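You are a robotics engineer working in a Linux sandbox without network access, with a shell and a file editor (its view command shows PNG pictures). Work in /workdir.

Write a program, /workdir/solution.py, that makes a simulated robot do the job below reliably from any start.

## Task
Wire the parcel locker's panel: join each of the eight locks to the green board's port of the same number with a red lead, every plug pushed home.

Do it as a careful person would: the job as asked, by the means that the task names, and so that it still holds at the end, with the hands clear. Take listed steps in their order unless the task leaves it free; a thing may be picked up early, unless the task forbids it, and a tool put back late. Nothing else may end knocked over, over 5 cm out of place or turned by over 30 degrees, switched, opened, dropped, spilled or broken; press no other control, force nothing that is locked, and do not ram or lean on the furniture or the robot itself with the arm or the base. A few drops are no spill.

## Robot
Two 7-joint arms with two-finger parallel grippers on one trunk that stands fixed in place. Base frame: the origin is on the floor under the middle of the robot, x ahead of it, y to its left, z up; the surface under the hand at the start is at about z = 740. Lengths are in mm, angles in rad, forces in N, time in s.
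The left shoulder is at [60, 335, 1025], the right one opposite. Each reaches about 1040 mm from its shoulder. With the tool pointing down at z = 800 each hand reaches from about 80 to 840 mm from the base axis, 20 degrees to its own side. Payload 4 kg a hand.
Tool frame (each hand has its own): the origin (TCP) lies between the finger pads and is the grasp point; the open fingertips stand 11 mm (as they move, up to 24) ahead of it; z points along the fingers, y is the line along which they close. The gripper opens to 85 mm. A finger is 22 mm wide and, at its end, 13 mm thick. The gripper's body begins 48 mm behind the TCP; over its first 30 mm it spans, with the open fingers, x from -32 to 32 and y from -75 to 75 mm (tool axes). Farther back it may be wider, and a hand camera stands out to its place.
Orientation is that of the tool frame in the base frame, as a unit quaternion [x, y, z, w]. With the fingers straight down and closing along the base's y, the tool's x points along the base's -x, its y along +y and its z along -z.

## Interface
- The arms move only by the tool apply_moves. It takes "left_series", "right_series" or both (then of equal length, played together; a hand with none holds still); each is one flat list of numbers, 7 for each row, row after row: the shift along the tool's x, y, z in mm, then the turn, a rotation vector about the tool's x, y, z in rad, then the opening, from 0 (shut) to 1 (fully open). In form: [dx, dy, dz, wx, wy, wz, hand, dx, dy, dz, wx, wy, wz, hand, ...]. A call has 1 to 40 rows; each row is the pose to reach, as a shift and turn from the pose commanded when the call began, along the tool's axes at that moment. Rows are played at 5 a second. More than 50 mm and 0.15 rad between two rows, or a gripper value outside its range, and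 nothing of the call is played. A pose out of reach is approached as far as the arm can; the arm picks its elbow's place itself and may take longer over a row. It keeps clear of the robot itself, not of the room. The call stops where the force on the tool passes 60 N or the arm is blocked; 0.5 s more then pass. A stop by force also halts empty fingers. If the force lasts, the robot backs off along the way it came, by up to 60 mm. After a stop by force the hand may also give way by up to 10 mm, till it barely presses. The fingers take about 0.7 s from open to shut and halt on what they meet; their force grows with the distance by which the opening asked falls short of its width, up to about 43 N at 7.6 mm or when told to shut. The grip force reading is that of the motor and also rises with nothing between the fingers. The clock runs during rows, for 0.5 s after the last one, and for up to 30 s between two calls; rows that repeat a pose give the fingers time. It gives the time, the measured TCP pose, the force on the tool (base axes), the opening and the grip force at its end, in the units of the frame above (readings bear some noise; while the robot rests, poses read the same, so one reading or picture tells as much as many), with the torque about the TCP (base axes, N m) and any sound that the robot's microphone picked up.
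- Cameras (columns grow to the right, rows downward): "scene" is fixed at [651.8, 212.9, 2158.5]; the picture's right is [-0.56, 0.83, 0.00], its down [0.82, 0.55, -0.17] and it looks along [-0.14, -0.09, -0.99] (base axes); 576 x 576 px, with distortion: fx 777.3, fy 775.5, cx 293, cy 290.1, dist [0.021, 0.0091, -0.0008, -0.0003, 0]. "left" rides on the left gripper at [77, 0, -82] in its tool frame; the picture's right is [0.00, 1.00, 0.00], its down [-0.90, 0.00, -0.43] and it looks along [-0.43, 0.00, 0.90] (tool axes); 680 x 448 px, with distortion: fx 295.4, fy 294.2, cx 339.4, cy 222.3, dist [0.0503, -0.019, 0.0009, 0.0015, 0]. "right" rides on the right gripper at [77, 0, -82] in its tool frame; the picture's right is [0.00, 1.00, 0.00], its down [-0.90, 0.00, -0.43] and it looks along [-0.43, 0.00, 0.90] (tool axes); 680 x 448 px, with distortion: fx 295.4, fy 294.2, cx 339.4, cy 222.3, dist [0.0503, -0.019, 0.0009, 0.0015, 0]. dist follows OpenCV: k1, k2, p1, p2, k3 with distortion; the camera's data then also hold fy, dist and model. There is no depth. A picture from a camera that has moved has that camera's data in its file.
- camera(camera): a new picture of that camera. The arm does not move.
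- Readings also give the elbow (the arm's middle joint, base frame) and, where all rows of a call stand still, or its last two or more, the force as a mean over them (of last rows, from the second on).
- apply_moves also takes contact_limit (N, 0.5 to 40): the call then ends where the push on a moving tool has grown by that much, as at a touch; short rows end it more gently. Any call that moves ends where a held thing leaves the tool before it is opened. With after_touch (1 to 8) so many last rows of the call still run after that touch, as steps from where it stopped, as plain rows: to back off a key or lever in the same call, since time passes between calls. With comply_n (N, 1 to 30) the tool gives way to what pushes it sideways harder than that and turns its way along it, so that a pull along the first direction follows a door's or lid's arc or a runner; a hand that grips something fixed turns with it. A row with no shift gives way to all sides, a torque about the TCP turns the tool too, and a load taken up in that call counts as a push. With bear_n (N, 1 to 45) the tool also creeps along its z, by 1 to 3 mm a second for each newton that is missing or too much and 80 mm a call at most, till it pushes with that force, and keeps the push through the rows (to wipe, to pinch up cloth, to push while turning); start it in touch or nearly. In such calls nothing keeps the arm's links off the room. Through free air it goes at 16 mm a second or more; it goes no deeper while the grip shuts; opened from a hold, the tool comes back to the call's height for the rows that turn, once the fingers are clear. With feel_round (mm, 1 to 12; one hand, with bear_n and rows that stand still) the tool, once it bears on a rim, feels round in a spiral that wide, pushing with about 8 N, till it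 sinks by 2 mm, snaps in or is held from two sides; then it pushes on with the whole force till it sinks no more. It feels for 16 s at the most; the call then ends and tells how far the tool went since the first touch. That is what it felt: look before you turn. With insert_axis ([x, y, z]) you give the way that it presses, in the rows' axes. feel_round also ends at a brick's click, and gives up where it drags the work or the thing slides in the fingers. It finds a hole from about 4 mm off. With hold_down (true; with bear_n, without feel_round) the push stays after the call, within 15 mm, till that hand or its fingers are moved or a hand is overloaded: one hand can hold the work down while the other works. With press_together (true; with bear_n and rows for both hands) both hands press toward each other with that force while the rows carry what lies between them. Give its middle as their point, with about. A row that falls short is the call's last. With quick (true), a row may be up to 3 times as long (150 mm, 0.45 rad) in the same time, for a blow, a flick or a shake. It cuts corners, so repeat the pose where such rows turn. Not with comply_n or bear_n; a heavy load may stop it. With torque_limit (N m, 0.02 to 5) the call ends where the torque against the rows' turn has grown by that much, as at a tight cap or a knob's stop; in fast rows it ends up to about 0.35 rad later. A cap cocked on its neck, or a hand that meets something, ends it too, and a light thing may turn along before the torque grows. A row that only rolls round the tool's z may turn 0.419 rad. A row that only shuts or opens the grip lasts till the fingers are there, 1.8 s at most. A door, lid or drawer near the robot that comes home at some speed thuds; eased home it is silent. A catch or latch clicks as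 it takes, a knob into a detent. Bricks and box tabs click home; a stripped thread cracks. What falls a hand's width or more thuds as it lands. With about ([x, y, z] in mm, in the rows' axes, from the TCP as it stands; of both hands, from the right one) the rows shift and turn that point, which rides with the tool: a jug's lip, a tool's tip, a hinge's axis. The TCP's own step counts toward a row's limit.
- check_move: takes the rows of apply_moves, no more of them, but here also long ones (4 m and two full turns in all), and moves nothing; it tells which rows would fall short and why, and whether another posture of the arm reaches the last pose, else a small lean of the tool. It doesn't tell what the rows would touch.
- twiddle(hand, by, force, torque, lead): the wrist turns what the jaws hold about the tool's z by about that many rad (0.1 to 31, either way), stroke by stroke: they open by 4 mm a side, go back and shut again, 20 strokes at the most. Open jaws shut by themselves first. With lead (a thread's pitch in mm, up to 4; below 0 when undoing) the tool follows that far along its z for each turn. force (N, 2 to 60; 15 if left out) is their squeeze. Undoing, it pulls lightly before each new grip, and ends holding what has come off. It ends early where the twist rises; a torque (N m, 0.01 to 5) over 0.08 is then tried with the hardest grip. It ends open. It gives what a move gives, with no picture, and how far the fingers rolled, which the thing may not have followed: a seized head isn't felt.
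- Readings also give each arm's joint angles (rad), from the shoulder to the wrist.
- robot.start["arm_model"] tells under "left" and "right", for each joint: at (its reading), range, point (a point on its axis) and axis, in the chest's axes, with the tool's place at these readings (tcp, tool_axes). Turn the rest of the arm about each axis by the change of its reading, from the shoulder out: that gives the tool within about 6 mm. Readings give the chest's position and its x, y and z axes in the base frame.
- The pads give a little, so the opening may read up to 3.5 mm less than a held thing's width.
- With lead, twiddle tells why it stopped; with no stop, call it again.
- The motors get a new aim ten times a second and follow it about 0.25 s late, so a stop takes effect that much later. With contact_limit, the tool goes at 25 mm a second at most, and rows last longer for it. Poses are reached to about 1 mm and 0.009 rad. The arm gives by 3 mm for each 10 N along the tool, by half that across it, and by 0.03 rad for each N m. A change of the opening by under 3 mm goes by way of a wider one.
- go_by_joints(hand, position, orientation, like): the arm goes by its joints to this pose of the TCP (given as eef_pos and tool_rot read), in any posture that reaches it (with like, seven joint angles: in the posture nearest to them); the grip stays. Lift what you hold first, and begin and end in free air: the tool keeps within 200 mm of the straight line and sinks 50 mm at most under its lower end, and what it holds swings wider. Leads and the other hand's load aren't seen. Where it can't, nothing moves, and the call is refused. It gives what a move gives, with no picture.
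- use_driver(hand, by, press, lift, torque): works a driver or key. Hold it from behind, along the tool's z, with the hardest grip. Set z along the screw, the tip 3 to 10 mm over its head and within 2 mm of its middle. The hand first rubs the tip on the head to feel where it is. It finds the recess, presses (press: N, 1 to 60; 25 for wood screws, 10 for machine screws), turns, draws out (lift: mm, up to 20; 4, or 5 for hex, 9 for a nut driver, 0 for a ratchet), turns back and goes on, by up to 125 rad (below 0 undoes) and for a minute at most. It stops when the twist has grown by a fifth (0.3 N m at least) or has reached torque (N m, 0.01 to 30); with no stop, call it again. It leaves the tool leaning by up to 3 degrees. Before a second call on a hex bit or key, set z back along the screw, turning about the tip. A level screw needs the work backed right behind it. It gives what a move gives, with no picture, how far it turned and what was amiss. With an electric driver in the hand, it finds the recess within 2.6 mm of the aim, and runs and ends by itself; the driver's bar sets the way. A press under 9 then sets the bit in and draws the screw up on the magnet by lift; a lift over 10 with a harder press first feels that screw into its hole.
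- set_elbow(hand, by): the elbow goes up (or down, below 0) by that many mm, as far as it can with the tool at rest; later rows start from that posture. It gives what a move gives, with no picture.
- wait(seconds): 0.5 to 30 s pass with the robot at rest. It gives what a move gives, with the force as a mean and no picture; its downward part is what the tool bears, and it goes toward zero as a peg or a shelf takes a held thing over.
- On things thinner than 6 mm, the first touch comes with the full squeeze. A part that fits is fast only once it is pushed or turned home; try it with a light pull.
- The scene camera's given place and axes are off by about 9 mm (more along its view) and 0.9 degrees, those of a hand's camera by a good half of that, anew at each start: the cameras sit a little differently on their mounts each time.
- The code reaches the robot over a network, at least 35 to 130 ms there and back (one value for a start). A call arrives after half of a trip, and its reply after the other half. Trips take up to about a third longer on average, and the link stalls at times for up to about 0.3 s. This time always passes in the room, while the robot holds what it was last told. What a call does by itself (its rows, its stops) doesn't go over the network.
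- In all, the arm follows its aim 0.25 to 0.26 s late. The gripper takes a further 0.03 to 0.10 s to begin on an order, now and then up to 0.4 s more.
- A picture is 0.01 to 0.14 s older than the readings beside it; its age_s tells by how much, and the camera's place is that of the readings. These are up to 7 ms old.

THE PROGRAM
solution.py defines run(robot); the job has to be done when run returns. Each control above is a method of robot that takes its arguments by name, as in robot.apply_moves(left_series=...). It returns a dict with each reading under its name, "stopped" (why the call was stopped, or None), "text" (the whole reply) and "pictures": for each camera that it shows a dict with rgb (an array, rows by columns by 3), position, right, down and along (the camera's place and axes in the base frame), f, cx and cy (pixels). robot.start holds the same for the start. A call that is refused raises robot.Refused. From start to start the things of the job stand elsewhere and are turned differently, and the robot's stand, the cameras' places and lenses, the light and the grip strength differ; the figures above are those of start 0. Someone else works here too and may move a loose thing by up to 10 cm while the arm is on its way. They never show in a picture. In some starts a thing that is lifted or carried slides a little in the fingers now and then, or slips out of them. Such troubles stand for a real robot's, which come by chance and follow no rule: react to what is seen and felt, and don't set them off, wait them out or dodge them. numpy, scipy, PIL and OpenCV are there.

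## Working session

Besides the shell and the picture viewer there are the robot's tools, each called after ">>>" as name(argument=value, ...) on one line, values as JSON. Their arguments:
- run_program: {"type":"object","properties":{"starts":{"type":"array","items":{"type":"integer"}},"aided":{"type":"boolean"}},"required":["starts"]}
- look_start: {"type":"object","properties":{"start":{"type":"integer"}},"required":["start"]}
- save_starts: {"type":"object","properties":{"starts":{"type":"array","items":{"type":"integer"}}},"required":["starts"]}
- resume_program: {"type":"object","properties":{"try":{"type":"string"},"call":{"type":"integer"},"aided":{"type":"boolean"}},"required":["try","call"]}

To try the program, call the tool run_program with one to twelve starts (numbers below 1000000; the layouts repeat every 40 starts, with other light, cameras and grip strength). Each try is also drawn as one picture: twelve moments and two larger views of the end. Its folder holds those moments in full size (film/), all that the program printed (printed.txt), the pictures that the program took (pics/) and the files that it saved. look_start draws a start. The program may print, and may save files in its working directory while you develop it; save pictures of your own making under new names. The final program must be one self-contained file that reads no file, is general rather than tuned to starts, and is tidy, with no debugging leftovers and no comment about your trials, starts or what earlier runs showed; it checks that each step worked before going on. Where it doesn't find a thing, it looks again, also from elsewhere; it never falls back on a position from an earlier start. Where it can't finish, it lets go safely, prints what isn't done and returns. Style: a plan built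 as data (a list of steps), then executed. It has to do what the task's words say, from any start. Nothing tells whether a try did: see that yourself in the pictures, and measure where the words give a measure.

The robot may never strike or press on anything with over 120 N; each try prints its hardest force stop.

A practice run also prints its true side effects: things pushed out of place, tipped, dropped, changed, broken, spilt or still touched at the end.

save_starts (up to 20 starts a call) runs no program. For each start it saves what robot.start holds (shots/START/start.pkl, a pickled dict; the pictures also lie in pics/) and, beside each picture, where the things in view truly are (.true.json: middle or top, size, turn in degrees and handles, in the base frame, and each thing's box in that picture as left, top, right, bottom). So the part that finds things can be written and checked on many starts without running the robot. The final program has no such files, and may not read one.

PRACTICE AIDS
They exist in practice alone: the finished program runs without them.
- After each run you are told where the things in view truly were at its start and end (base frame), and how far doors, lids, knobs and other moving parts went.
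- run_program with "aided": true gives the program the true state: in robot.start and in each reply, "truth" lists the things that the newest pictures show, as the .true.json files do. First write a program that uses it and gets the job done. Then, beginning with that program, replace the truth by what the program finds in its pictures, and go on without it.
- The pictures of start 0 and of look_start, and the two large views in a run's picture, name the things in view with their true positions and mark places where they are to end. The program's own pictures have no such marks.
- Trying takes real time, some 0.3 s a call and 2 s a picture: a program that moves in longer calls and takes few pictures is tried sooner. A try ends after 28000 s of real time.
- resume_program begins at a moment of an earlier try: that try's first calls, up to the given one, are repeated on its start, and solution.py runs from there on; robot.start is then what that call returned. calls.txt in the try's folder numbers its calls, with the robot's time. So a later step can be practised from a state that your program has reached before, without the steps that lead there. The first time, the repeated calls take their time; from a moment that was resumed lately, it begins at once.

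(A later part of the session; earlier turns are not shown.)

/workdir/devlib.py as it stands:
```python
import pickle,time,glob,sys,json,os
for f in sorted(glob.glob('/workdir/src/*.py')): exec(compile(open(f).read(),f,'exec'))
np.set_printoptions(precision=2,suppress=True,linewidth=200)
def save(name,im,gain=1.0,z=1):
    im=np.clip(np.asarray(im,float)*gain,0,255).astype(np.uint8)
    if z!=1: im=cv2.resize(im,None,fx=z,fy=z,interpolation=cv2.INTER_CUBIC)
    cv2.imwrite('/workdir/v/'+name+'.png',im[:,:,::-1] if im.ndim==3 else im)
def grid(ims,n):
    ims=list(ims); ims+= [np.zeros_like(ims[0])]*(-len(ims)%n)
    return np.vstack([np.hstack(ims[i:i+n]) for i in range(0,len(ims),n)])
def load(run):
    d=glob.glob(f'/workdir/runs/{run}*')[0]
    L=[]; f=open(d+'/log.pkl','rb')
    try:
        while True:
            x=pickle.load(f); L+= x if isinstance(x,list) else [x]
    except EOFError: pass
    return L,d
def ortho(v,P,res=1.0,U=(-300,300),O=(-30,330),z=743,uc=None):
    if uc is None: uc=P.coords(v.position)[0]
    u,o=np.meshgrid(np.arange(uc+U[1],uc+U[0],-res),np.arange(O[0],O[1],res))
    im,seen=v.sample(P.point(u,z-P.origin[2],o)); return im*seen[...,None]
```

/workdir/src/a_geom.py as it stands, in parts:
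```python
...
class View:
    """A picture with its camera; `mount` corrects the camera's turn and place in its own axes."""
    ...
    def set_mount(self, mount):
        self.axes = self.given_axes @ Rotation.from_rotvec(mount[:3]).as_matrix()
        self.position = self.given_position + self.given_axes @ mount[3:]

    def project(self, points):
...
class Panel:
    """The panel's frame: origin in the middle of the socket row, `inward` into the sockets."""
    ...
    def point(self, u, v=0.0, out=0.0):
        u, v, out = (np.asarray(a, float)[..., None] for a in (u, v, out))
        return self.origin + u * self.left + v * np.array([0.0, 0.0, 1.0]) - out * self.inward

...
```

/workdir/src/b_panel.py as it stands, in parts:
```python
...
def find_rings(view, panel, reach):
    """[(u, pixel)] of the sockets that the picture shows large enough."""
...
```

>>> run_program(starts=[5,6,8,22])

```text
start 5: the program ran to its end; ended at 27 s after 21 calls; force stops 0; side effects: none; picture: runs/007_start5/film.png
truly, at the start (base frame, mm): lock lead middle [395.0, 234.0, 743.0]; barrel plug middle [506.0, 272.0, 746.0], turned -83.0 degrees; barrel plug middle [512.0, 225.0, 746.0], turned -83.0 degrees; lock lead middle [365.0, 100.0, 743.0]; barrel plug middle [476.0, 138.0, 746.0], turned -82.0 degrees; barrel plug middle [482.0, 92.0, 746.0], turned -82.0 degrees; lock lead middle [339.0, 16.0, 743.0]; barrel plug middle [449.0, 57.0, 746.0], turned -82.0 degrees; barrel plug middle [456.0, 10.0, 746.0], turned -81.0 degrees; lock lead middle [405.0, -48.0, 743.0]; barrel plug middle [515.0, -19.0, 746.0], turned -95.0 degrees; barrel plug middle [524.0, -64.0, 746.0], turned -88.0 degrees; lock lead middle [388.0, -88.0, 744.0];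 barrel plug middle [493.0, -139.0, 746.0], turned -122.0 degrees; barrel plug middle [480.0, -155.0, 746.0], turned -116.0 degrees; lock lead middle [314.0, -262.0, 743.0]
truly, at the end (base frame, mm): lock lead middle [395.0, 234.0, 743.0]; barrel plug middle [512.0, 225.0, 746.0], turned -83.0 degrees; lock lead middle [365.0, 100.0, 743.0]; barrel plug middle [476.0, 138.0, 746.0], turned -82.0 degrees; barrel plug middle [482.0, 92.0, 746.0], turned -82.0 degrees; lock lead middle [339.0, 16.0, 743.0]; barrel plug middle [449.0, 57.0, 746.0], turned -82.0 degrees; barrel plug middle [456.0, 10.0, 746.0], turned -81.0 degrees; lock lead middle [405.0, -48.0, 743.0]; barrel plug middle [515.0, -19.0, 746.0], turned -95.0 degrees; barrel plug middle [524.0, -64.0, 746.0], turned -88.0 degrees; lock lead middle [388.0, -88.0, 744.0]; barrel plug middle [493.0, -139.0, 746.0], turned -122.0 degrees; barrel plug middle [480.0, -155.0, 746.0], turned -116.0 degrees; lock lead middle [314.0, -262.0, 743.0]; barrel plug middle [424.0, -222.0, 746.0], turned -82.0 degrees
t=8.4 l [490.  100.  886.3] err [0.4 0.  0.5] rot [ 1.  3. -4.] F [ 0.2 -1.3 -0.2] open 85.2 0.1 q [ 0.3  0.5 -0.4  1.9  0.6  0.6  2. ] 
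t=8.4 r [ 489.8 -340.2  885.7] err [ 0.2 -0.2 -0.1] rot [ 3. -1. -4.] F [ 1.4 -1.   0.4] open 85.2 0.1 q [-0.8  0.6 -1.2  2.1  1.1  0.7  2.2] 
picture 0 left
picture 1 right
t=10.5 l [525.2  67.  873. ] err [ 0.2 -0.9  0.4] rot [ 1. -2. -1.] F [-0.1  0.3  0.9] open 85.2 0.2 q [ 0.5  0.7 -0.3  1.5  0.4  1.   1.6] 
t=10.5 r [ 524.5 -308.2  872.6] err [-0.5 -0.3 -0. ] rot [2. 1. 2.] F [ 0.  -0.3  0.1] open 85.2 0.0 q [-0.5  0.7 -0.9  1.8  0.9  1.   1.6] 
picture 2 left
picture 3 right
t=13.5 l [519.4 124.4 873.3] err [ 0.4 -0.6  0.7] rot [-1. -1. -4.] F [-0.7 -0.1  1.1] open 85.2 0.0 q [-0.   0.6 -0.7  1.7  0.6  0.8  2.8] 
t=13.5 r [ 519.3 -365.5  872.6] err [ 0.3 -0.5 -0. ] rot [2. 3. 3.] F [ 0.9  1.5 -1. ] open 85.2 0.1 q [-0.9  0.9 -1.3  1.8  1.   1.   2.9] 
picture 4 left
picture 5 right
t=15.6 l [543.8 129.3 869.1] err [ 0.2 -0.7  0. ] rot [ 0. -4.  4.] F [-0.1 -0.1  0.2] open 85.2 0.1 q [ 0.1  0.8 -0.5  1.4  0.4  1.1  2.4] 
t=15.6 r [ 543.6 -369.2  869.2] err [-0.   0.8  0.1] rot [ 2. -2. -2.] F [ 0.4 -0.5 -0.4] open 85.2 0.0 q [-0.7  0.9 -1.1  1.6  0.8  1.2  2.6] 
picture 6 left
picture 7 right
CAL [ 580.131 -119.371  775.571   -0.   ] {'left': array([-0.   , -0.   ,  0.006, -0.023,  3.187, -9.02 ]), 'right': array([-0.005, -0.001, -0.008,  1.632, -1.477,  4.628])} 0.09081727534552897 {'left': [4, 5, 5, 10], 'right': [5, 5, 6, 9]}
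t=21.0 l [485.2 211.3 888.6] err [-0.   0.6  1. ] rot [-0. -4.  0.] F [-0.1  0.   0.5] open 85.2 0.0 q [-0.1  0.6 -0.6  1.8  0.4  0.9  2.5] 
t=21.0 r [ 484.7 -229.5  888.1] err [-0.4 -0.2  0.5] rot [-2.  4.  0.] F [-0.2 -0.7  0.1] open 85.2 0.1 q [-0.4  0.8 -1.1  1.8  0.8  1.1  2.2] 
picture 8 left
picture 9 right
t=24.0 l [485.6  -8.6 888.9] err [0.4 0.7 1.3] rot [-0. -2.  0.] F [ 0.   0.6 -0.3] open 85.2 0.0 q [ 0.4  0.8 -0.5  1.4  0.4  1.1  2.2] 
t=24.0 r [ 485.5 -448.   887.8] err [0.5 1.3 0.2] rot [-2.  2.  0.] F [-0.4  0.3  0. ] open 85.2 0.0 q [-1.   0.8 -1.2  1.7  0.8  1.2  2.7] 
picture 10 left
picture 11 right
t=26.8 l [328.1 101.7 936.8] err [ 0.9  1.  -0.8] rot [-0. -2.  0.] F [ 0.2 -0.2 -0.1] open 85.2 0.1 q [ 0.2  0.3 -0.7  2.   0.2  1.   2.2] 
t=26.8 r [ 327.9 -340.1  936.7] err [ 0.8 -0.8 -0.9] rot [-2.  2.  2.] F [ 1.   0.4 -0.2] open 85.2 0.1 q [-1.2  0.5 -1.6  2.2  0.6  1.   2.5] 
picture 12 left
picture 13 right

start 6: the program ran to its end; ended at 28 s after 21 calls; force stops 0; side effects: none; picture: runs/007_start6/film.png
truly, at the start (base frame, mm): lock lead middle [456.0, 306.0, 743.0]; barrel plug middle [553.0, 373.0, 746.0], turned -67.0 degrees; barrel plug middle [572.0, 329.0, 746.0], turned -67.0 degrees; lock lead middle [556.0, 286.0, 744.0]; barrel plug middle [674.0, 290.0, 746.0], turned -99.0 degrees; barrel plug middle [666.0, 243.0, 746.0], turned -100.0 degrees; lock lead middle [453.0, 137.0, 743.0]; barrel plug middle [562.0, 182.0, 746.0], turned -79.0 degrees; barrel plug middle [571.0, 136.0, 746.0], turned -79.0 degrees; lock lead middle [574.0, 81.0, 743.0]; barrel plug middle [685.0, 119.0, 746.0], turned -83.0 degrees; barrel plug middle [691.0, 73.0, 746.0], turned -83.0 degrees; lock lead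 middle [512.0, -82.0, 744.0]; barrel plug middle [606.0, -12.0, 746.0], turned -65.0 degrees; barrel plug middle [626.0, -55.0, 746.0], turned -64.0 degrees; lock lead middle [473.0, -118.0, 744.0]
truly, at the end (base frame, mm): lock lead middle [456.0, 306.0, 743.0]; barrel plug middle [553.0, 373.0, 746.0], turned -67.0 degrees; barrel plug middle [572.0, 329.0, 746.0], turned -67.0 degrees; lock lead middle [556.0, 286.0, 744.0]; barrel plug middle [674.0, 290.0, 746.0], turned -99.0 degrees; barrel plug middle [666.0, 243.0, 746.0], turned -100.0 degrees; lock lead middle [453.0, 137.0, 743.0]; barrel plug middle [562.0, 182.0, 746.0], turned -79.0 degrees; barrel plug middle [571.0, 136.0, 746.0], turned -79.0 degrees; lock lead middle [574.0, 81.0, 743.0]; barrel plug middle [685.0, 119.0, 746.0], turned -83.0 degrees; barrel plug middle [691.0, 73.0, 746.0], turned -83.0 degrees; lock lead middle [512.0, -82.0, 744.0]; barrel plug middle [606.0, -12.0, 746.0], turned -65.0 degrees; barrel plug middle [626.0, -55.0, 746.0], turned -64.0 degrees; lock lead middle [473.0, -118.0, 744.0]
t=8.8 l [637.8 245.2 887.2] err [-1.8  1.2  1.4] rot [2. 1. 0.] F [-0.8  0.2 -0.1] open 84.9 0.0 q [-0.1  0.7 -0.4  1.6  0.5  0.7  2.6] 
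t=8.8 r [ 640.3 -196.2  884.7] err [ 0.7 -0.2 -1.1] rot [-4.  3.  1.] F [-0.8  0.3  0.1] open 85.2 0.1 q [0.3 0.6 0.  1.6 0.1 0.6 2.8] 
picture 0 left
picture 1 right
t=11.0 l [675.5 211.4 871.8] err [ 0.5 -0.5 -0.8] rot [-0.  2.  3.] F [-0.2 -0.1 -0.1] open 84.9 0.0 q [ 0.1  0.8 -0.2  1.2  0.4  1.1  2. ] 
t=11.0 r [ 675.  -163.1  872.5] err [ 0.   0.8 -0.1] rot [ 0.  2. -3.] F [ 0.5 -0.2  0.2] open 85.2 0.0 q [ 0.4  0.9  0.2  1.1 -0.   1.1  2.2] 
picture 2 left
picture 3 right
t=14.1 l [669.3 268.3 871.8] err [ 0.3 -0.7 -0.8] rot [ 1.  0. -0.] F [ 1.1 -0.1 -1.3] open 84.9 0.0 q [-0.4  1.  -1.   1.3  0.8  1.1  3.1] 
t=14.1 r [ 669.3 -221.1  872.7] err [ 0.3 -0.1  0.1] rot [-3. -2.  0.] F [ 0.5 -0.1  0.1] open 85.2 0.2 q [-0.2  0.9 -0.8  1.3  0.7  1.   3.1] 
picture 4 left
picture 5 right
t=16.0 l [694.1 273.7 869. ] err [ 0.5 -0.3 -0.1] rot [-0.  2. -2.] F [-0.1 -0.3 -1.2] open 84.9 0.0 q [-0.2  1.1 -0.8  0.8  0.7  1.5  2.7] 
t=16.0 r [ 692.5 -225.4  868.6] err [-1.1  0.6 -0.5] rot [ 2.  2. -2.] F [-0.2  0.3  0.1] open 85.2 0.1 q [-0.   1.1 -0.6  0.8  0.5  1.4  2.7] 
picture 6 left
picture 7 right
CAL [728.904  29.856 775.861  -0.   ] {'left': array([ 0.   ,  0.007, -0.001,  1.396,  0.806, -3.942]), 'right': array([ 0.003,  0.004,  0.005,  0.853, -7.413,  1.78 ])} 0.09617012028893157 {'left': [4, 5, 5, 9], 'right': [5, 5, 6, 9]}
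t=21.9 l [634.  359.  887.4] err [ 0.  -0.9 -0.5] rot [-0. -4. -2.] F [ 0.6  0.1 -0.1] open 84.9 0.0 q [-0.4  0.9 -0.9  1.2  0.7  1.3  2.7] 
t=21.9 r [634.6 -80.4 889.1] err [ 0.7 -0.3  1.2] rot [-4. -2.  2.] F [-0.4  0.9 -0.2] open 85.2 0.1 q [ 0.2  1.  -0.7  1.   0.6  1.4  2.4] 
picture 8 left
picture 9 right
t=24.7 l [634.8 140.5 890.3] err [0.9 0.6 2.4] rot [-0. -6. -2.] F [-0.3  0.1 -1.2] open 84.9 0.0 q [-0.   1.  -0.8  1.1  0.7  1.3  2.4] 
t=24.7 r [ 633.3 -301.2  887.5] err [-0.6 -1.1 -0.4] rot [-0. -2.  2.] F [-0.6 -0.8  0.4] open 85.2 0.1 q [-0.3  0.9 -0.7  1.2  0.5  1.2  2.7] 
picture 10 left
picture 11 right
t=27.4 l [478.3 248.6 939.8] err [ 2.4 -1.3  1.9] rot [ 2. -4. -2.] F [-0.2  0.1  0.2] open 84.9 0.0 q [-0.5  0.6 -1.   1.7  0.5  1.1  2.4] 
t=27.4 r [ 475.3 -191.   937.9] err [-0.6 -0.9  0. ] rot [-0. -2.  2.] F [ 0.6  0.5 -0.7] open 85.2 0.1 q [-0.2  0.5 -0.8  1.7  0.4  1.1  2.4] 
picture 12 left
picture 13 right

start 8: the program ran to its end; ended at 29 s after 21 calls; force stops 0; side effects: none; picture: runs/007_start8/film.png
truly, at the start (base frame, mm): lock lead middle [474.0, 287.0, 743.0]; barrel plug middle [591.0, 309.0, 746.0], turned -95.0 degrees; barrel plug middle [587.0, 262.0, 746.0], turned -95.0 degrees; lock lead middle [340.0, 32.0, 744.0]; barrel plug middle [453.0, 70.0, 747.0], turned -82.0 degrees; barrel plug middle [457.0, 24.0, 746.0], turned -83.0 degrees; lock lead middle [464.0, 62.0, 743.0]; barrel plug middle [575.0, 100.0, 746.0], turned -83.0 degrees; barrel plug middle [581.0, 53.0, 746.0], turned -83.0 degrees; lock lead middle [419.0, -91.0, 743.0]; barrel plug middle [535.0, -68.0, 746.0], turned -91.0 degrees; barrel plug middle [534.0, -115.0, 746.0], turned -91.0 degrees; lock lead middle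 [391.0, -181.0, 743.0]; barrel plug middle [506.0, -158.0, 746.0], turned -90.0 degrees; barrel plug middle [506.0, -205.0, 746.0], turned -90.0 degrees; lock lead middle [417.0, -280.0, 743.0]
truly, at the end (base frame, mm): lock lead middle [474.0, 287.0, 743.0]; barrel plug middle [591.0, 309.0, 746.0], turned -95.0 degrees; barrel plug middle [587.0, 262.0, 746.0], turned -95.0 degrees; lock lead middle [340.0, 32.0, 744.0]; barrel plug middle [453.0, 70.0, 747.0], turned -82.0 degrees; barrel plug middle [457.0, 24.0, 746.0], turned -83.0 degrees; lock lead middle [464.0, 62.0, 743.0]; barrel plug middle [575.0, 100.0, 746.0], turned -83.0 degrees; barrel plug middle [581.0, 53.0, 746.0], turned -83.0 degrees; lock lead middle [419.0, -91.0, 743.0]; barrel plug middle [535.0, -68.0, 746.0], turned -91.0 degrees; barrel plug middle [534.0, -115.0, 746.0], turned -91.0 degrees; lock lead middle [391.0, -181.0, 743.0]; barrel plug middle [506.0, -158.0, 746.0], turned -90.0 degrees; barrel plug middle [506.0, -205.0, 746.0], turned -90.0 degrees; lock lead middle [417.0, -280.0, 743.0]
t=8.6 l [533.   98.5 885.6] err [ 0.3 -0.7 -0.2] rot [-2.  3.  1.] F [0.2 0.3 0. ] open 85.2 0.0 q [0.6 0.5 0.1 1.8 0.2 0.6 2.4] 
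t=8.6 r [ 534.  -340.3  887.8] err [-2.5  0.5  2. ] rot [0. 1. 1.] F [0.  0.1 0.5] open 85.0 0.1 q [ 2.2 -0.8  1.8  2.   1.2  0.9  2.1] 
picture 0 left
picture 1 right
t=10.9 l [569.7  66.8 872.7] err [ 1.3 -0.6  0.1] rot [-1.  1. -4.] F [ 0.  -1.1 -0.6] open 85.2 0.0 q [0.7 0.7 0.2 1.4 0.  1.  1.9] 
t=10.9 r [ 570.5 -308.1  872.2] err [-1.1  0.3 -0.4] rot [ 0. -2. -1.] F [ 0.1  0.  -0.3] open 85.0 0.1 q [ 2.6 -0.9  2.   1.7  1.   1.1  1.6] 
picture 2 left
picture 3 right
t=14.1 l [562.2 124.4 872.1] err [ 0.3 -0.  -0.5] rot [ 1.  2. -3.] F [-0.1  0.3  0.2] open 85.2 0.1 q [ 0.2  0.6 -0.3  1.6  0.3  0.8  3.1] 
t=14.1 r [ 565.7 -365.2  873.3] err [-0.4  0.3  0.7] rot [-1. -2.  2.] F [-0.5 -0.2  0.3] open 85.0 0.1 q [ 2.2 -1.1  1.7  1.7  1.1  1.2  2.9] 
picture 4 left
picture 5 right
t=16.1 l [586.2 129.1 870. ] err [-0.2 -0.6  0.9] rot [ 2. -0. -3.] F [-0.2 -0.3 -0.5] open 85.2 0.0 q [ 0.2  0.8 -0.3  1.2  0.2  1.2  2.6] 
t=16.1 r [ 591.1 -370.4  869.5] err [ 0.3 -0.1  0.4] rot [ 0. -4.  1.] F [ 0.3 -0.2 -0.5] open 85.0 0.0 q [ 2.5 -1.1  1.9  1.4  1.   1.4  2.6] 
picture 6 left
picture 7 right
CAL [ 629.102 -119.84   776.314   -0.   ] {'left': array([-0.003,  0.005,  0.002, -0.403,  1.483, -9.174]), 'right': array([-0.005, -0.005,  0.004,  3.808,  1.763,  0.266])} 0.07759759860081772 {'left': [4, 5, 5, 10], 'right': [5, 5, 6, 9]}
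t=22.3 l [533.2 209.8 889.1] err [-1.  -0.4  0.8] rot [ 4. -0.  0.] F [ 0.  -0.9  0.3] open 85.2 0.2 q [ 0.   0.6 -0.3  1.6  0.2  1.   2.7] 
t=22.3 r [ 533.9 -230.9  890.4] err [-0.2 -1.1  2.1] rot [-2.  2. -2.] F [-0.2 -0.8  0.3] open 85.0 0.0 q [ 2.6 -0.9  1.9  1.6  0.9  1.3  2.2] 
picture 8 left
picture 9 right
t=25.3 l [534.   -9.4 888.3] err [-0.1  0.4 -0. ] rot [ 4. -0.  0.] F [ 0.5  0.4 -0.6] open 85.2 0.0 q [ 0.5  0.8 -0.3  1.2  0.3  1.2  2.3] 
t=25.3 r [ 535.4 -449.2  888.2] err [ 1.4  0.6 -0.1] rot [0. 0. 0.] F [ 1.4 -0.9 -0.4] open 85.0 0.0 q [ 2.2 -1.   1.8  1.6  1.   1.4  2.6] 
picture 10 left
picture 11 right
t=28.1 l [374.9 100.2 934.4] err [-1.3 -0.  -3.9] rot [4. 2. 0.] F [-0.6  0.7  0. ] open 85.2 0.2 q [ 0.3  0.4 -0.4  1.8  0.2  1.   2.3] 
t=28.1 r [ 375.7 -341.   937.8] err [-0.3 -1.2 -0.5] rot [ 2. -0.  0.] F [-0.3 -0.5 -0.2] open 85.0 0.1 q [ 2.  -0.7  1.5  2.1  0.8  1.2  2.3] 
picture 12 left
picture 13 right

start 22: the program ran to its end; ended at 28 s after 21 calls; force stops 0; side effects: none; picture: runs/007_start22/film.png
truly, at the start (base frame, mm): lock lead middle [558.0, 229.0, 743.0]; barrel plug middle [664.0, 280.0, 746.0], turned -76.0 degrees; barrel plug middle [676.0, 235.0, 746.0], turned -76.0 degrees; lock lead middle [449.0, 39.0, 743.0]; barrel plug middle [562.0, 69.0, 746.0], turned -87.0 degrees; barrel plug middle [565.0, 22.0, 746.0], turned -87.0 degrees; lock lead middle [564.0, 41.0, 744.0]; barrel plug middle [686.0, 42.0, 746.0], turned -124.0 degrees; barrel plug middle [660.0, 3.0, 746.0], turned -124.0 degrees; lock lead middle [550.0, -90.0, 743.0]; barrel plug middle [660.0, -47.0, 746.0], turned -81.0 degrees; barrel plug middle [668.0, -94.0, 746.0], turned -80.0 degrees; lock lead middle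 [501.0, -209.0, 744.0]; barrel plug middle [601.0, -151.0, 746.0], turned -75.0 degrees; barrel plug middle [621.0, -202.0, 747.0], turned -75.0 degrees; lock lead middle [516.0, -234.0, 744.0]
truly, at the end (base frame, mm): lock lead middle [558.0, 229.0, 743.0]; barrel plug middle [664.0, 280.0, 746.0], turned -76.0 degrees; barrel plug middle [676.0, 235.0, 746.0], turned -76.0 degrees; lock lead middle [449.0, 39.0, 743.0]; barrel plug middle [562.0, 69.0, 746.0], turned -87.0 degrees; barrel plug middle [565.0, 22.0, 746.0], turned -87.0 degrees; lock lead middle [564.0, 41.0, 744.0]; barrel plug middle [686.0, 42.0, 746.0], turned -124.0 degrees; barrel plug middle [660.0, 3.0, 746.0], turned -124.0 degrees; lock lead middle [550.0, -90.0, 743.0]; barrel plug middle [660.0, -47.0, 746.0], turned -81.0 degrees; barrel plug middle [668.0, -94.0, 746.0], turned -80.0 degrees; lock lead middle [501.0, -209.0, 744.0]; barrel plug middle [601.0, -151.0, 746.0], turned -75.0 degrees; barrel plug middle [621.0, -202.0, 747.0], turned -75.0 degrees; lock lead middle [516.0, -234.0, 744.0]
t=8.9 l [635.6 100.8 885.3] err [ 0.1  0.  -0.5] rot [1. 1. 3.] F [ 0.6 -0.4  0.1] open 85.1 0.1 q [ 0.2  0.7 -0.4  1.4  0.5  0.8  2.3] 
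t=8.9 r [ 631.7 -338.7  885.5] err [ 0.   0.5 -0.3] rot [-1.  1.  2.] F [ 0.2  0.7 -1. ] open 85.2 0.2 q [ 2.5 -0.8  2.   1.7  1.1  0.9  2.4] 
picture 0 left
picture 1 right
t=10.9 l [670.4  68.  872.4] err [-0.2 -0.4 -0.2] rot [1. 0. 1.] F [-0.5 -0.1  0.5] open 85.1 0.1 q [ 0.4  1.  -0.2  0.9  0.3  1.2  1.8] 
t=10.9 r [ 667.4 -307.2  873.1] err [0.  0.2 0.5] rot [-0. -3. -3.] F [ 0.2  0.6 -0.6] open 85.2 0.1 q [ 2.8 -0.9  2.3  1.3  0.9  1.2  1.8] 
picture 2 left
picture 3 right
t=13.8 l [665.7 125.8 872.7] err [0.6 0.3 0.1] rot [-1. -4. -2.] F [ 0.3 -1.1  0.2] open 85.1 0.0 q [ 0.   0.9 -0.6  1.2  0.5  1.   3. ] 
t=13.8 r [ 661.1 -364.3  872.7] err [0.2 0.1 0.1] rot [-0. -2.  3.] F [-0.6 -0.1  0.1] open 85.2 0.1 q [ 2.4 -1.1  1.8  1.4  1.1  1.3  3.1] 
picture 4 left
picture 5 right
t=15.8 l [689.7 130.3 868.9] err [-0.1 -0.  -0.2] rot [-0. -2. -1.] F [ 0.1  0.3 -0.5] open 85.1 0.0 q [ 0.2  1.1 -0.5  0.7  0.4  1.5  2.7] 
t=15.8 r [ 685.5 -369.8  869.2] err [ 0.1 -0.1  0.1] rot [ 2. -0.  1.] F [ 0.3 -0.1 -1. ] open 85.2 0.2 q [ 2.7 -1.2  1.9  0.9  1.   1.6  2.7] 
picture 6 left
picture 7 right
CAL [ 730.194 -119.69   775.488   -0.   ] {'left': array([ 0.004,  0.007, -0.003, -0.09 ,  1.03 ,  4.48 ]), 'right': array([-0.   ,  0.   ,  0.001, -1.812,  4.734, -3.268])} 0.11842892388102655 {'left': [5, 5, 6, 9], 'right': [4, 5, 5, 9]}
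t=21.9 l [635.4 208.3 887.4] err [ 0.2 -2.  -0.1] rot [ 2. -0.  4.] F [-0.8  0.3  1.2] open 85.1 0.1 q [-0.   0.9 -0.5  1.2  0.4  1.2  2.7] 
t=21.9 r [ 636.  -230.5  887.1] err [ 0.8 -0.8 -0.4] rot [ 4. -0. -4.] F [-0.3  0.  -0.3] open 85.2 0.0 q [ 2.8 -1.1  1.9  1.2  1.   1.5  2.4] 
picture 8 left
picture 9 right
t=24.7 l [635.7 -10.4 887. ] err [ 0.5 -0.7 -0.5] rot [ 2. -0.  4.] F [-0.3  0.   0.7] open 85.1 0.1 q [ 0.4  1.1 -0.5  0.7  0.4  1.4  2.4] 
t=24.7 r [ 636.8 -448.6  887.9] err [1.6 1.1 0.4] rot [ 4. -0. -2.] F [-0.4  0.3 -0.2] open 85.2 0.1 q [ 2.4 -1.1  1.9  1.2  1.   1.5  2.8] 
picture 10 left
picture 11 right
t=27.3 l [477.8  99.1 937. ] err [ 0.6 -1.2 -0.5] rot [ 2. -0.  4.] F [-0.5  0.1 -0.5] open 85.1 0.0 q [ 0.1  0.6 -0.6  1.6  0.4  1.1  2.3] 
t=27.3 r [ 478.5 -340.8  936.9] err [ 1.3 -1.1 -0.6] rot [ 4.  2. -4.] F [-0.3 -0.2 -0.5] open 85.2 0.1 q [ 2.3 -0.8  1.7  1.8  0.8  1.3  2.4] 
picture 12 left
picture 13 right
```

```bash
cd /workdir; grep -hE "CAL|>>" runs/007*/printed.txt | cut -c1-330
```

```text
CAL [ 730.194 -119.69   775.488   -0.   ] {'left': array([ 0.004,  0.007, -0.003, -0.09 ,  1.03 ,  4.48 ]), 'right': array([-0.   ,  0.   ,  0.001, -1.812,  4.734, -3.268])} 0.11842892388102655 {'left': [5, 5, 6, 9], 'right': [4, 5, 5, 9]}
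CAL [ 580.131 -119.371  775.571   -0.   ] {'left': array([-0.   , -0.   ,  0.006, -0.023,  3.187, -9.02 ]), 'right': array([-0.005, -0.001, -0.008,  1.632, -1.477,  4.628])} 0.09081727534552897 {'left': [4, 5, 5, 10], 'right': [5, 5, 6, 9]}
CAL [728.904  29.856 775.861  -0.   ] {'left': array([ 0.   ,  0.007, -0.001,  1.396,  0.806, -3.942]), 'right': array([ 0.003,  0.004,  0.005,  0.853, -7.413,  1.78 ])} 0.09617012028893157 {'left': [4, 5, 5, 9], 'right': [5, 5, 6, 9]}
CAL [ 629.102 -119.84   776.314   -0.   ] {'left': array([-0.003,  0.005,  0.002, -0.403,  1.483, -9.174]), 'right': array([-0.005, -0.005,  0.004,  3.808,  1.763,  0.266])} 0.07759759860081772 {'left': [4, 5, 5, 10], 'right': [5, 5, 6, 9]}
```

```bash
cd /workdir; cat > a.py <<'E'
from devlib import *
np.set_printoptions(precision=3)
for r in ['007_start5','007_start6','007_start8','007_start22']:
    L,d=load(r); pv,m=pickle.load(open(d+'/cal.pkl','rb')); P=Panel(*pv)
    S=[]
    for l in L[:12]:
        v=View(l['picture'],m[l['hand']]); rg=find_rings(v,P,2.0)
        if rg: S.append((l['hand'],v,rg))
    f0=S[0][1].focal.copy(); d0=S[0][1].dist.copy()
    def res(x,free,S):
        M=Panel(*x[:4]); out=[]
        for h,v,rg in S:
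            k=0 if h=='left' else 1
            v.set_mount(x[4+6*k:10+6*k]); v.focal=f0*(1+x[16+k]*('f' in free)); v.dist=d0+np.array([x[18+k]*('k' in free),0,0,0,0])
            u=np.array([u for u,_ in rg]); lock=abs(u)>150
            out.append((v.project(M.point(u,lock*x[20]*('p' in free),lock*x[21]*('p' in free)))-[p for _,p in rg]).ravel())
        return np.r_[np.concatenate(out),x[16:]*1e-3]
    for free,n in [('',8),('',12),('fk',12),('fkp',12)]:
        f=optimize.least_squares(res,np.r_[pv,m['left'],m['right'],np.zeros(6)],args=(free,S[:n]),loss='soft_l1',f_scale=0.3,x_scale='jac')
        print(r,free,n,f.x[:3],f.x[7:10],f.x[13:16],f.x[16:],np.sqrt(np.mean(f.fun**2)).round(3))
    print([ (len(rg)) for h,v,rg in S])
L,d=load('007_start6')
save('a',grid([l['picture']['rgb'] for l in L[8:]],3),1.4)
E
python3 a.py
```

```text
007_start5  8 [ 580.127 -119.369  775.51 ] [-0.036  3.142 -8.968] [ 1.64  -1.48   4.669] [0. 0. 0. 0. 0. 0.] 0.148
007_start5  12 [ 580.101 -119.356  775.7  ] [-0.139  2.957 -9.163] [ 1.375 -1.343  4.573] [0. 0. 0. 0. 0. 0.] 0.152
007_start5 fk 12 [ 580.16  -119.272  775.748] [-0.132  3.093 -9.036] [ 1.371 -1.519  3.552] [-0.001  0.005  0.     0.     0.     0.   ] 0.143
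007_start5 fkp 12 [ 580.103 -119.27   775.769] [-0.088  3.084 -9.03 ] [ 1.335 -1.53   3.547] [-0.001  0.005 -0.     0.    -0.035 -0.078] 0.142
[10, 9, 5, 5, 4, 5, 5, 6, 3, 8, 7, 6]
007_start6  8 [728.902  29.859 775.86 ] [ 1.398  0.818 -3.93 ] [ 0.854 -7.394  1.796] [0. 0. 0. 0. 0. 0.] 0.201
007_start6  12 [728.78   29.885 776.462] [ 1.269  0.393 -4.418] [ 0.71  -7.546  1.312] [0. 0. 0. 0. 0. 0.] 0.23
007_start6 fk 12 [728.799  29.94  776.441] [ 1.308  0.471 -4.13 ] [ 0.739 -7.711  0.813] [-0.002  0.003  0.001  0.     0.     0.   ] 0.228
007_start6 fkp 12 [728.629  29.948 776.575] [ 1.45   0.456 -4.111] [ 0.62  -7.717  0.79 ] [-0.002  0.003  0.    -0.    -0.208 -0.238] 0.225
[9, 9, 5, 5, 4, 5, 5, 6, 4, 10, 7, 5]
007_start8  8 [ 629.106 -119.833  776.326] [-0.41   1.484 -9.181] [3.798 1.8   0.258] [0. 0. 0. 0. 0. 0.] 0.121
007_start8  12 [ 629.15  -119.804  775.922] [-0.361  1.716 -8.811] [3.708 1.827 0.596] [0. 0. 0. 0. 0. 0.] 0.144
007_start8 fk 12 [ 629.237 -119.805  776.014] [-0.267  1.775 -9.481] [3.795 1.8   0.138] [ 0.002  0.003  0.001 -0.001  0.     0.   ] 0.137
007_start8 fkp 12 [ 629.276 -119.807  776.043] [-0.286  1.763 -9.448] [3.8   1.793 0.178] [ 0.002  0.003  0.001 -0.002 -0.086  0.067] 0.133
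[10, 9, 5, 5, 4, 5, 5, 6, 4, 8, 7, 4]
007_start22  8 [ 730.189 -119.68   775.428] [-0.042  1.019  4.518] [-1.809  4.678 -3.224] [0. 0. 0. 0. 0. 0.] 0.175
007_start22  12 [ 730.096 -119.678  775.607] [-0.022  0.619  4.35 ] [-2.018  4.351 -3.338] [0. 0. 0. 0. 0. 0.] 0.198
007_start22 fk 12 [ 730.026 -119.717  775.54 ] [-0.096  0.549  4.566] [-2.027  4.578 -2.252] [-0.001 -0.006 -0.001  0.001  0.     0.   ] 0.193
007_start22 fkp 12 [ 729.906 -119.719  775.587] [-0.027  0.553  4.498] [-2.104  4.592 -2.286] [-0.001 -0.006 -0.     0.001  0.009 -0.161] 0.19
[9, 9, 5, 5, 5, 4, 6, 5, 5, 7, 8, 5]
```

View /workdir/v/a.png

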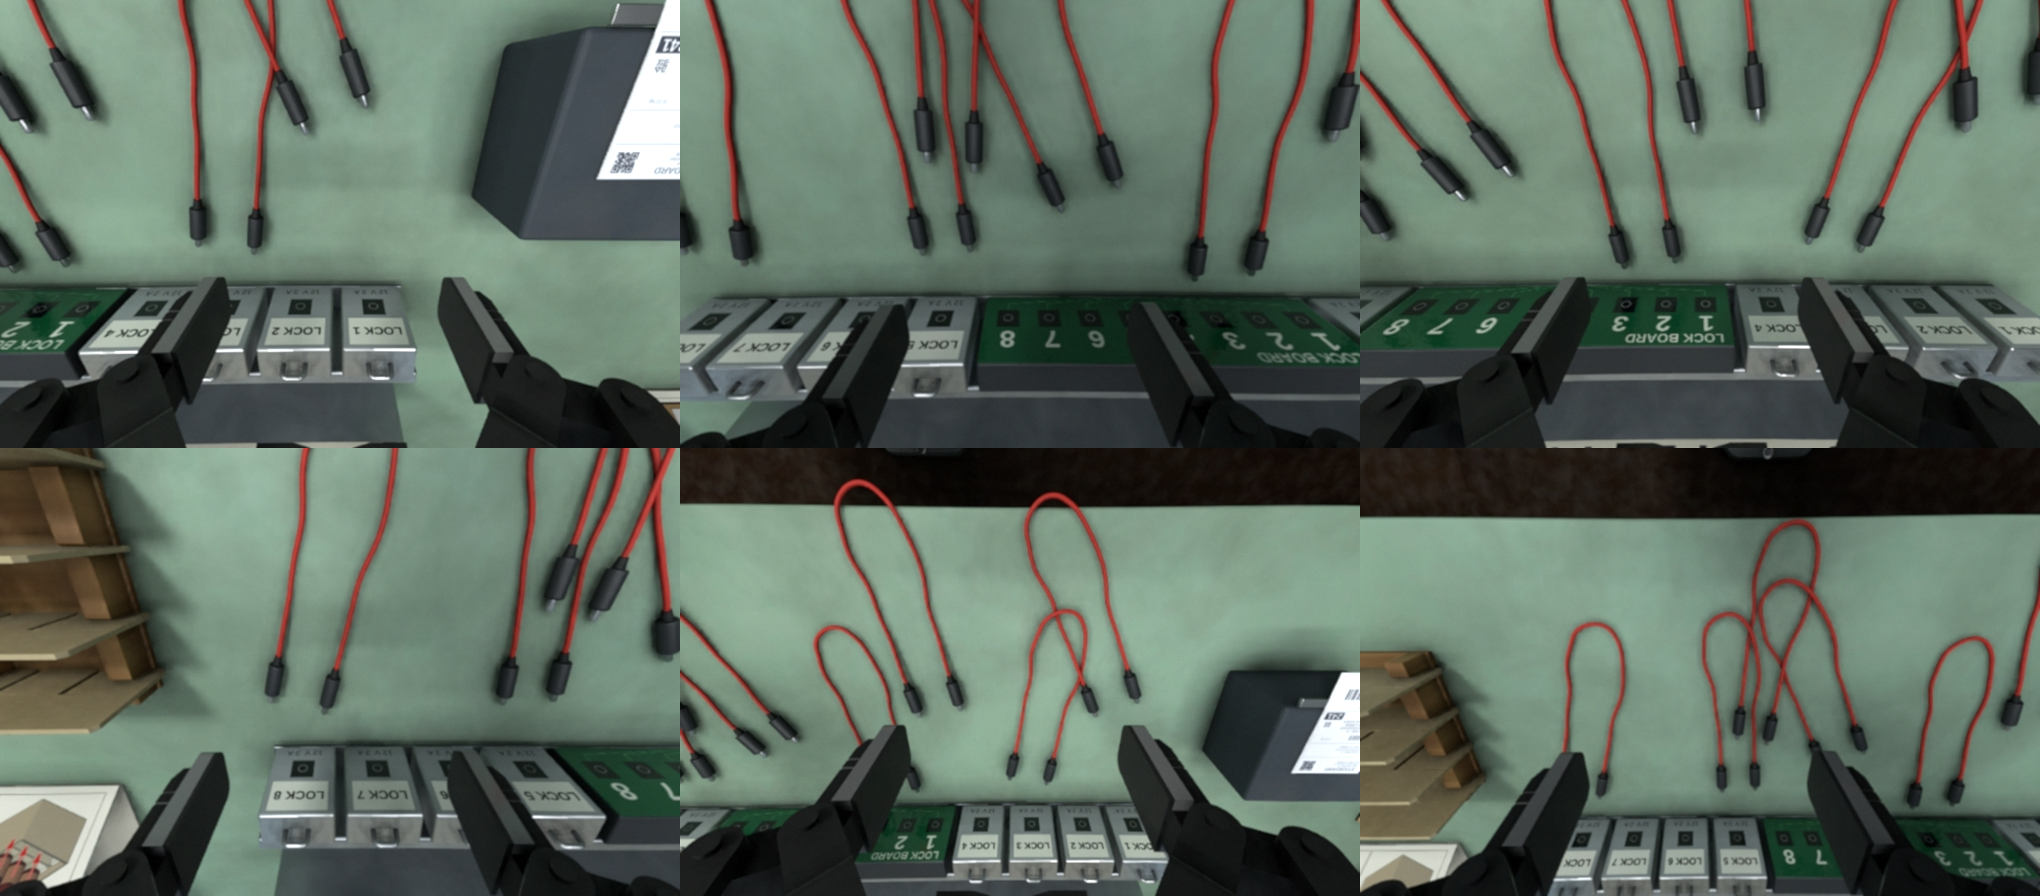

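```bash
cd /workdir; ls; cat src/a_geom.py
```

```text
a.py
dev.py
devlib.py
exp.py
geo.py
mont.py
pics
runs
shots
solution.py
src
start0
v
import numpy as np
import cv2
from scipy import fft, ndimage, optimize
from scipy.spatial.transform import Rotation

HANDS = ("left", "right")
SIDE = {"left": 1.0, "right": -1.0}
TOOL_DOWN = np.diag([-1.0, 1.0, -1.0])
TABLE_Z = 740.0

# The panel's face, in mm: u runs to the robot's left, v up from the row of sockets.
SOCKET_HEIGHT = 36.0
PORT_U = {n: 119.0 - 34.0 * (n - 1) for n in range(1, 9)}
LOCK_U = {1: 361.0, 2: 299.0, 3: 237.0, 4: 175.0, 5: -175.0, 6: -237.0, 7: -299.0, 8: -361.0}
SOCKET_U = {**{("port", n): u for n, u in PORT_U.items()}, **{("lock", n): u for n, u in LOCK_U.items()}}
RING_RADIUS = 3.7


def unit(v):
    v = np.asarray(v, float)
    return v / np.linalg.norm(v, axis=-1, keepdims=True)


def wrap(angle):
    return (angle + np.pi) % (2 * np.pi) - np.pi


def heading(yaw):
    return np.array([np.cos(yaw), np.sin(yaw), 0.0])


def tool_axes(yaw, tilt):
    """Fingers down and leaning `tilt` towards the heading `yaw`, the camera behind them."""
    return Rotation.from_euler("ZY", [yaw, -tilt]).as_matrix() @ TOOL_DOWN


def camera_axes(picture):
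    u, _, vt = np.linalg.svd(np.array([picture["right"], picture["down"], picture["along"]], float).T)
    return u @ vt


class View:
    """A picture with its camera; `mount` corrects the camera's turn and place in its own axes."""

    def __init__(self, picture, mount=None):
        self.picture = picture
        self.rgb = np.ascontiguousarray(picture["rgb"]).astype(np.float32)
        self.given_axes = camera_axes(picture)
        self.given_position = np.array(picture["position"], float)
        self.focal = np.array([picture["f"], picture.get("fy", picture["f"])], float)
        self.centre = np.array([picture["cx"], picture["cy"]], float)
        self.dist = np.array(picture.get("dist", np.zeros(5)), float)
        self.set_mount(np.zeros(6) if mount is None else mount)

    def set_mount(self, mount):
        self.axes = self.given_axes @ Rotation.from_rotvec(mount[:3]).as_matrix()
        self.position = self.given_position + self.given_axes @ mount[3:]

    def project(self, points):
        c = (np.asarray(points, float) - self.position) @ self.axes
        depth = np.maximum(c[..., 2], 1e-3)
        x, y = np.clip(c[..., 0] / depth, -1.6, 1.6), np.clip(c[..., 1] / depth, -1.2, 1.2)
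        k1, k2, p1, p2, k3 = self.dist
        r = x * x + y * y
        s = 1 + r * (k1 + r * (k2 + r * k3))
        xd = x * s + 2 * p1 * x * y + p2 * (r + 2 * x * x)
        yd = y * s + p1 * (r + 2 * y * y) + 2 * p2 * x * y
        return np.stack([xd, yd], -1) * self.focal + self.centre

    def rays(self, pixels):
        matrix = np.array([[self.focal[0], 0, self.centre[0]], [0, self.focal[1], self.centre[1]], [0, 0, 1]])
        flat = cv2.undistortPoints(np.asarray(pixels, float).reshape(-1, 1, 2), matrix, self.dist).reshape(-1, 2)
        return unit(np.c_[flat, np.ones(len(flat))] @ self.axes.T)

    def inside(self, pixels, margin=2):
        height, width = self.rgb.shape[:2]
        x, y = pixels[..., 0], pixels[..., 1]
        return (x >= margin) & (x <= width - 1 - margin) & (y >= margin) & (y <= height - 1 - margin)

    def sample(self, points, image=None, cubic=False):
        """The picture's values at a grid of points, and where these are in the picture."""
        pixels = self.project(points).astype(np.float32)
        values = cv2.remap(self.rgb if image is None else image, pixels[..., 0], pixels[..., 1],
                           cv2.INTER_CUBIC if cubic else cv2.INTER_LINEAR, borderMode=cv2.BORDER_REPLICATE)
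        return values, self.inside(pixels)


class Panel:
    """The panel's frame: origin in the middle of the socket row, `inward` into the sockets."""

    def __init__(self, x, y, z, yaw):
        self.values = np.array([x, y, z, yaw], float)
        self.origin = self.values[:3]
        self.yaw = float(yaw)
        self.inward = heading(yaw)
        self.left = heading(yaw + np.pi / 2)
        self.table_z = z - SOCKET_HEIGHT

    def point(self, u, v=0.0, out=0.0):
        u, v, out = (np.asarray(a, float)[..., None] for a in (u, v, out))
        return self.origin + u * self.left + v * np.array([0.0, 0.0, 1.0]) - out * self.inward

    def coords(self, point):
        """(u, v, out) of a point of the base frame."""
        d = np.asarray(point, float) - self.origin
        return np.stack([d @ self.left, d[..., 2], -(d @ self.inward)], -1)
```

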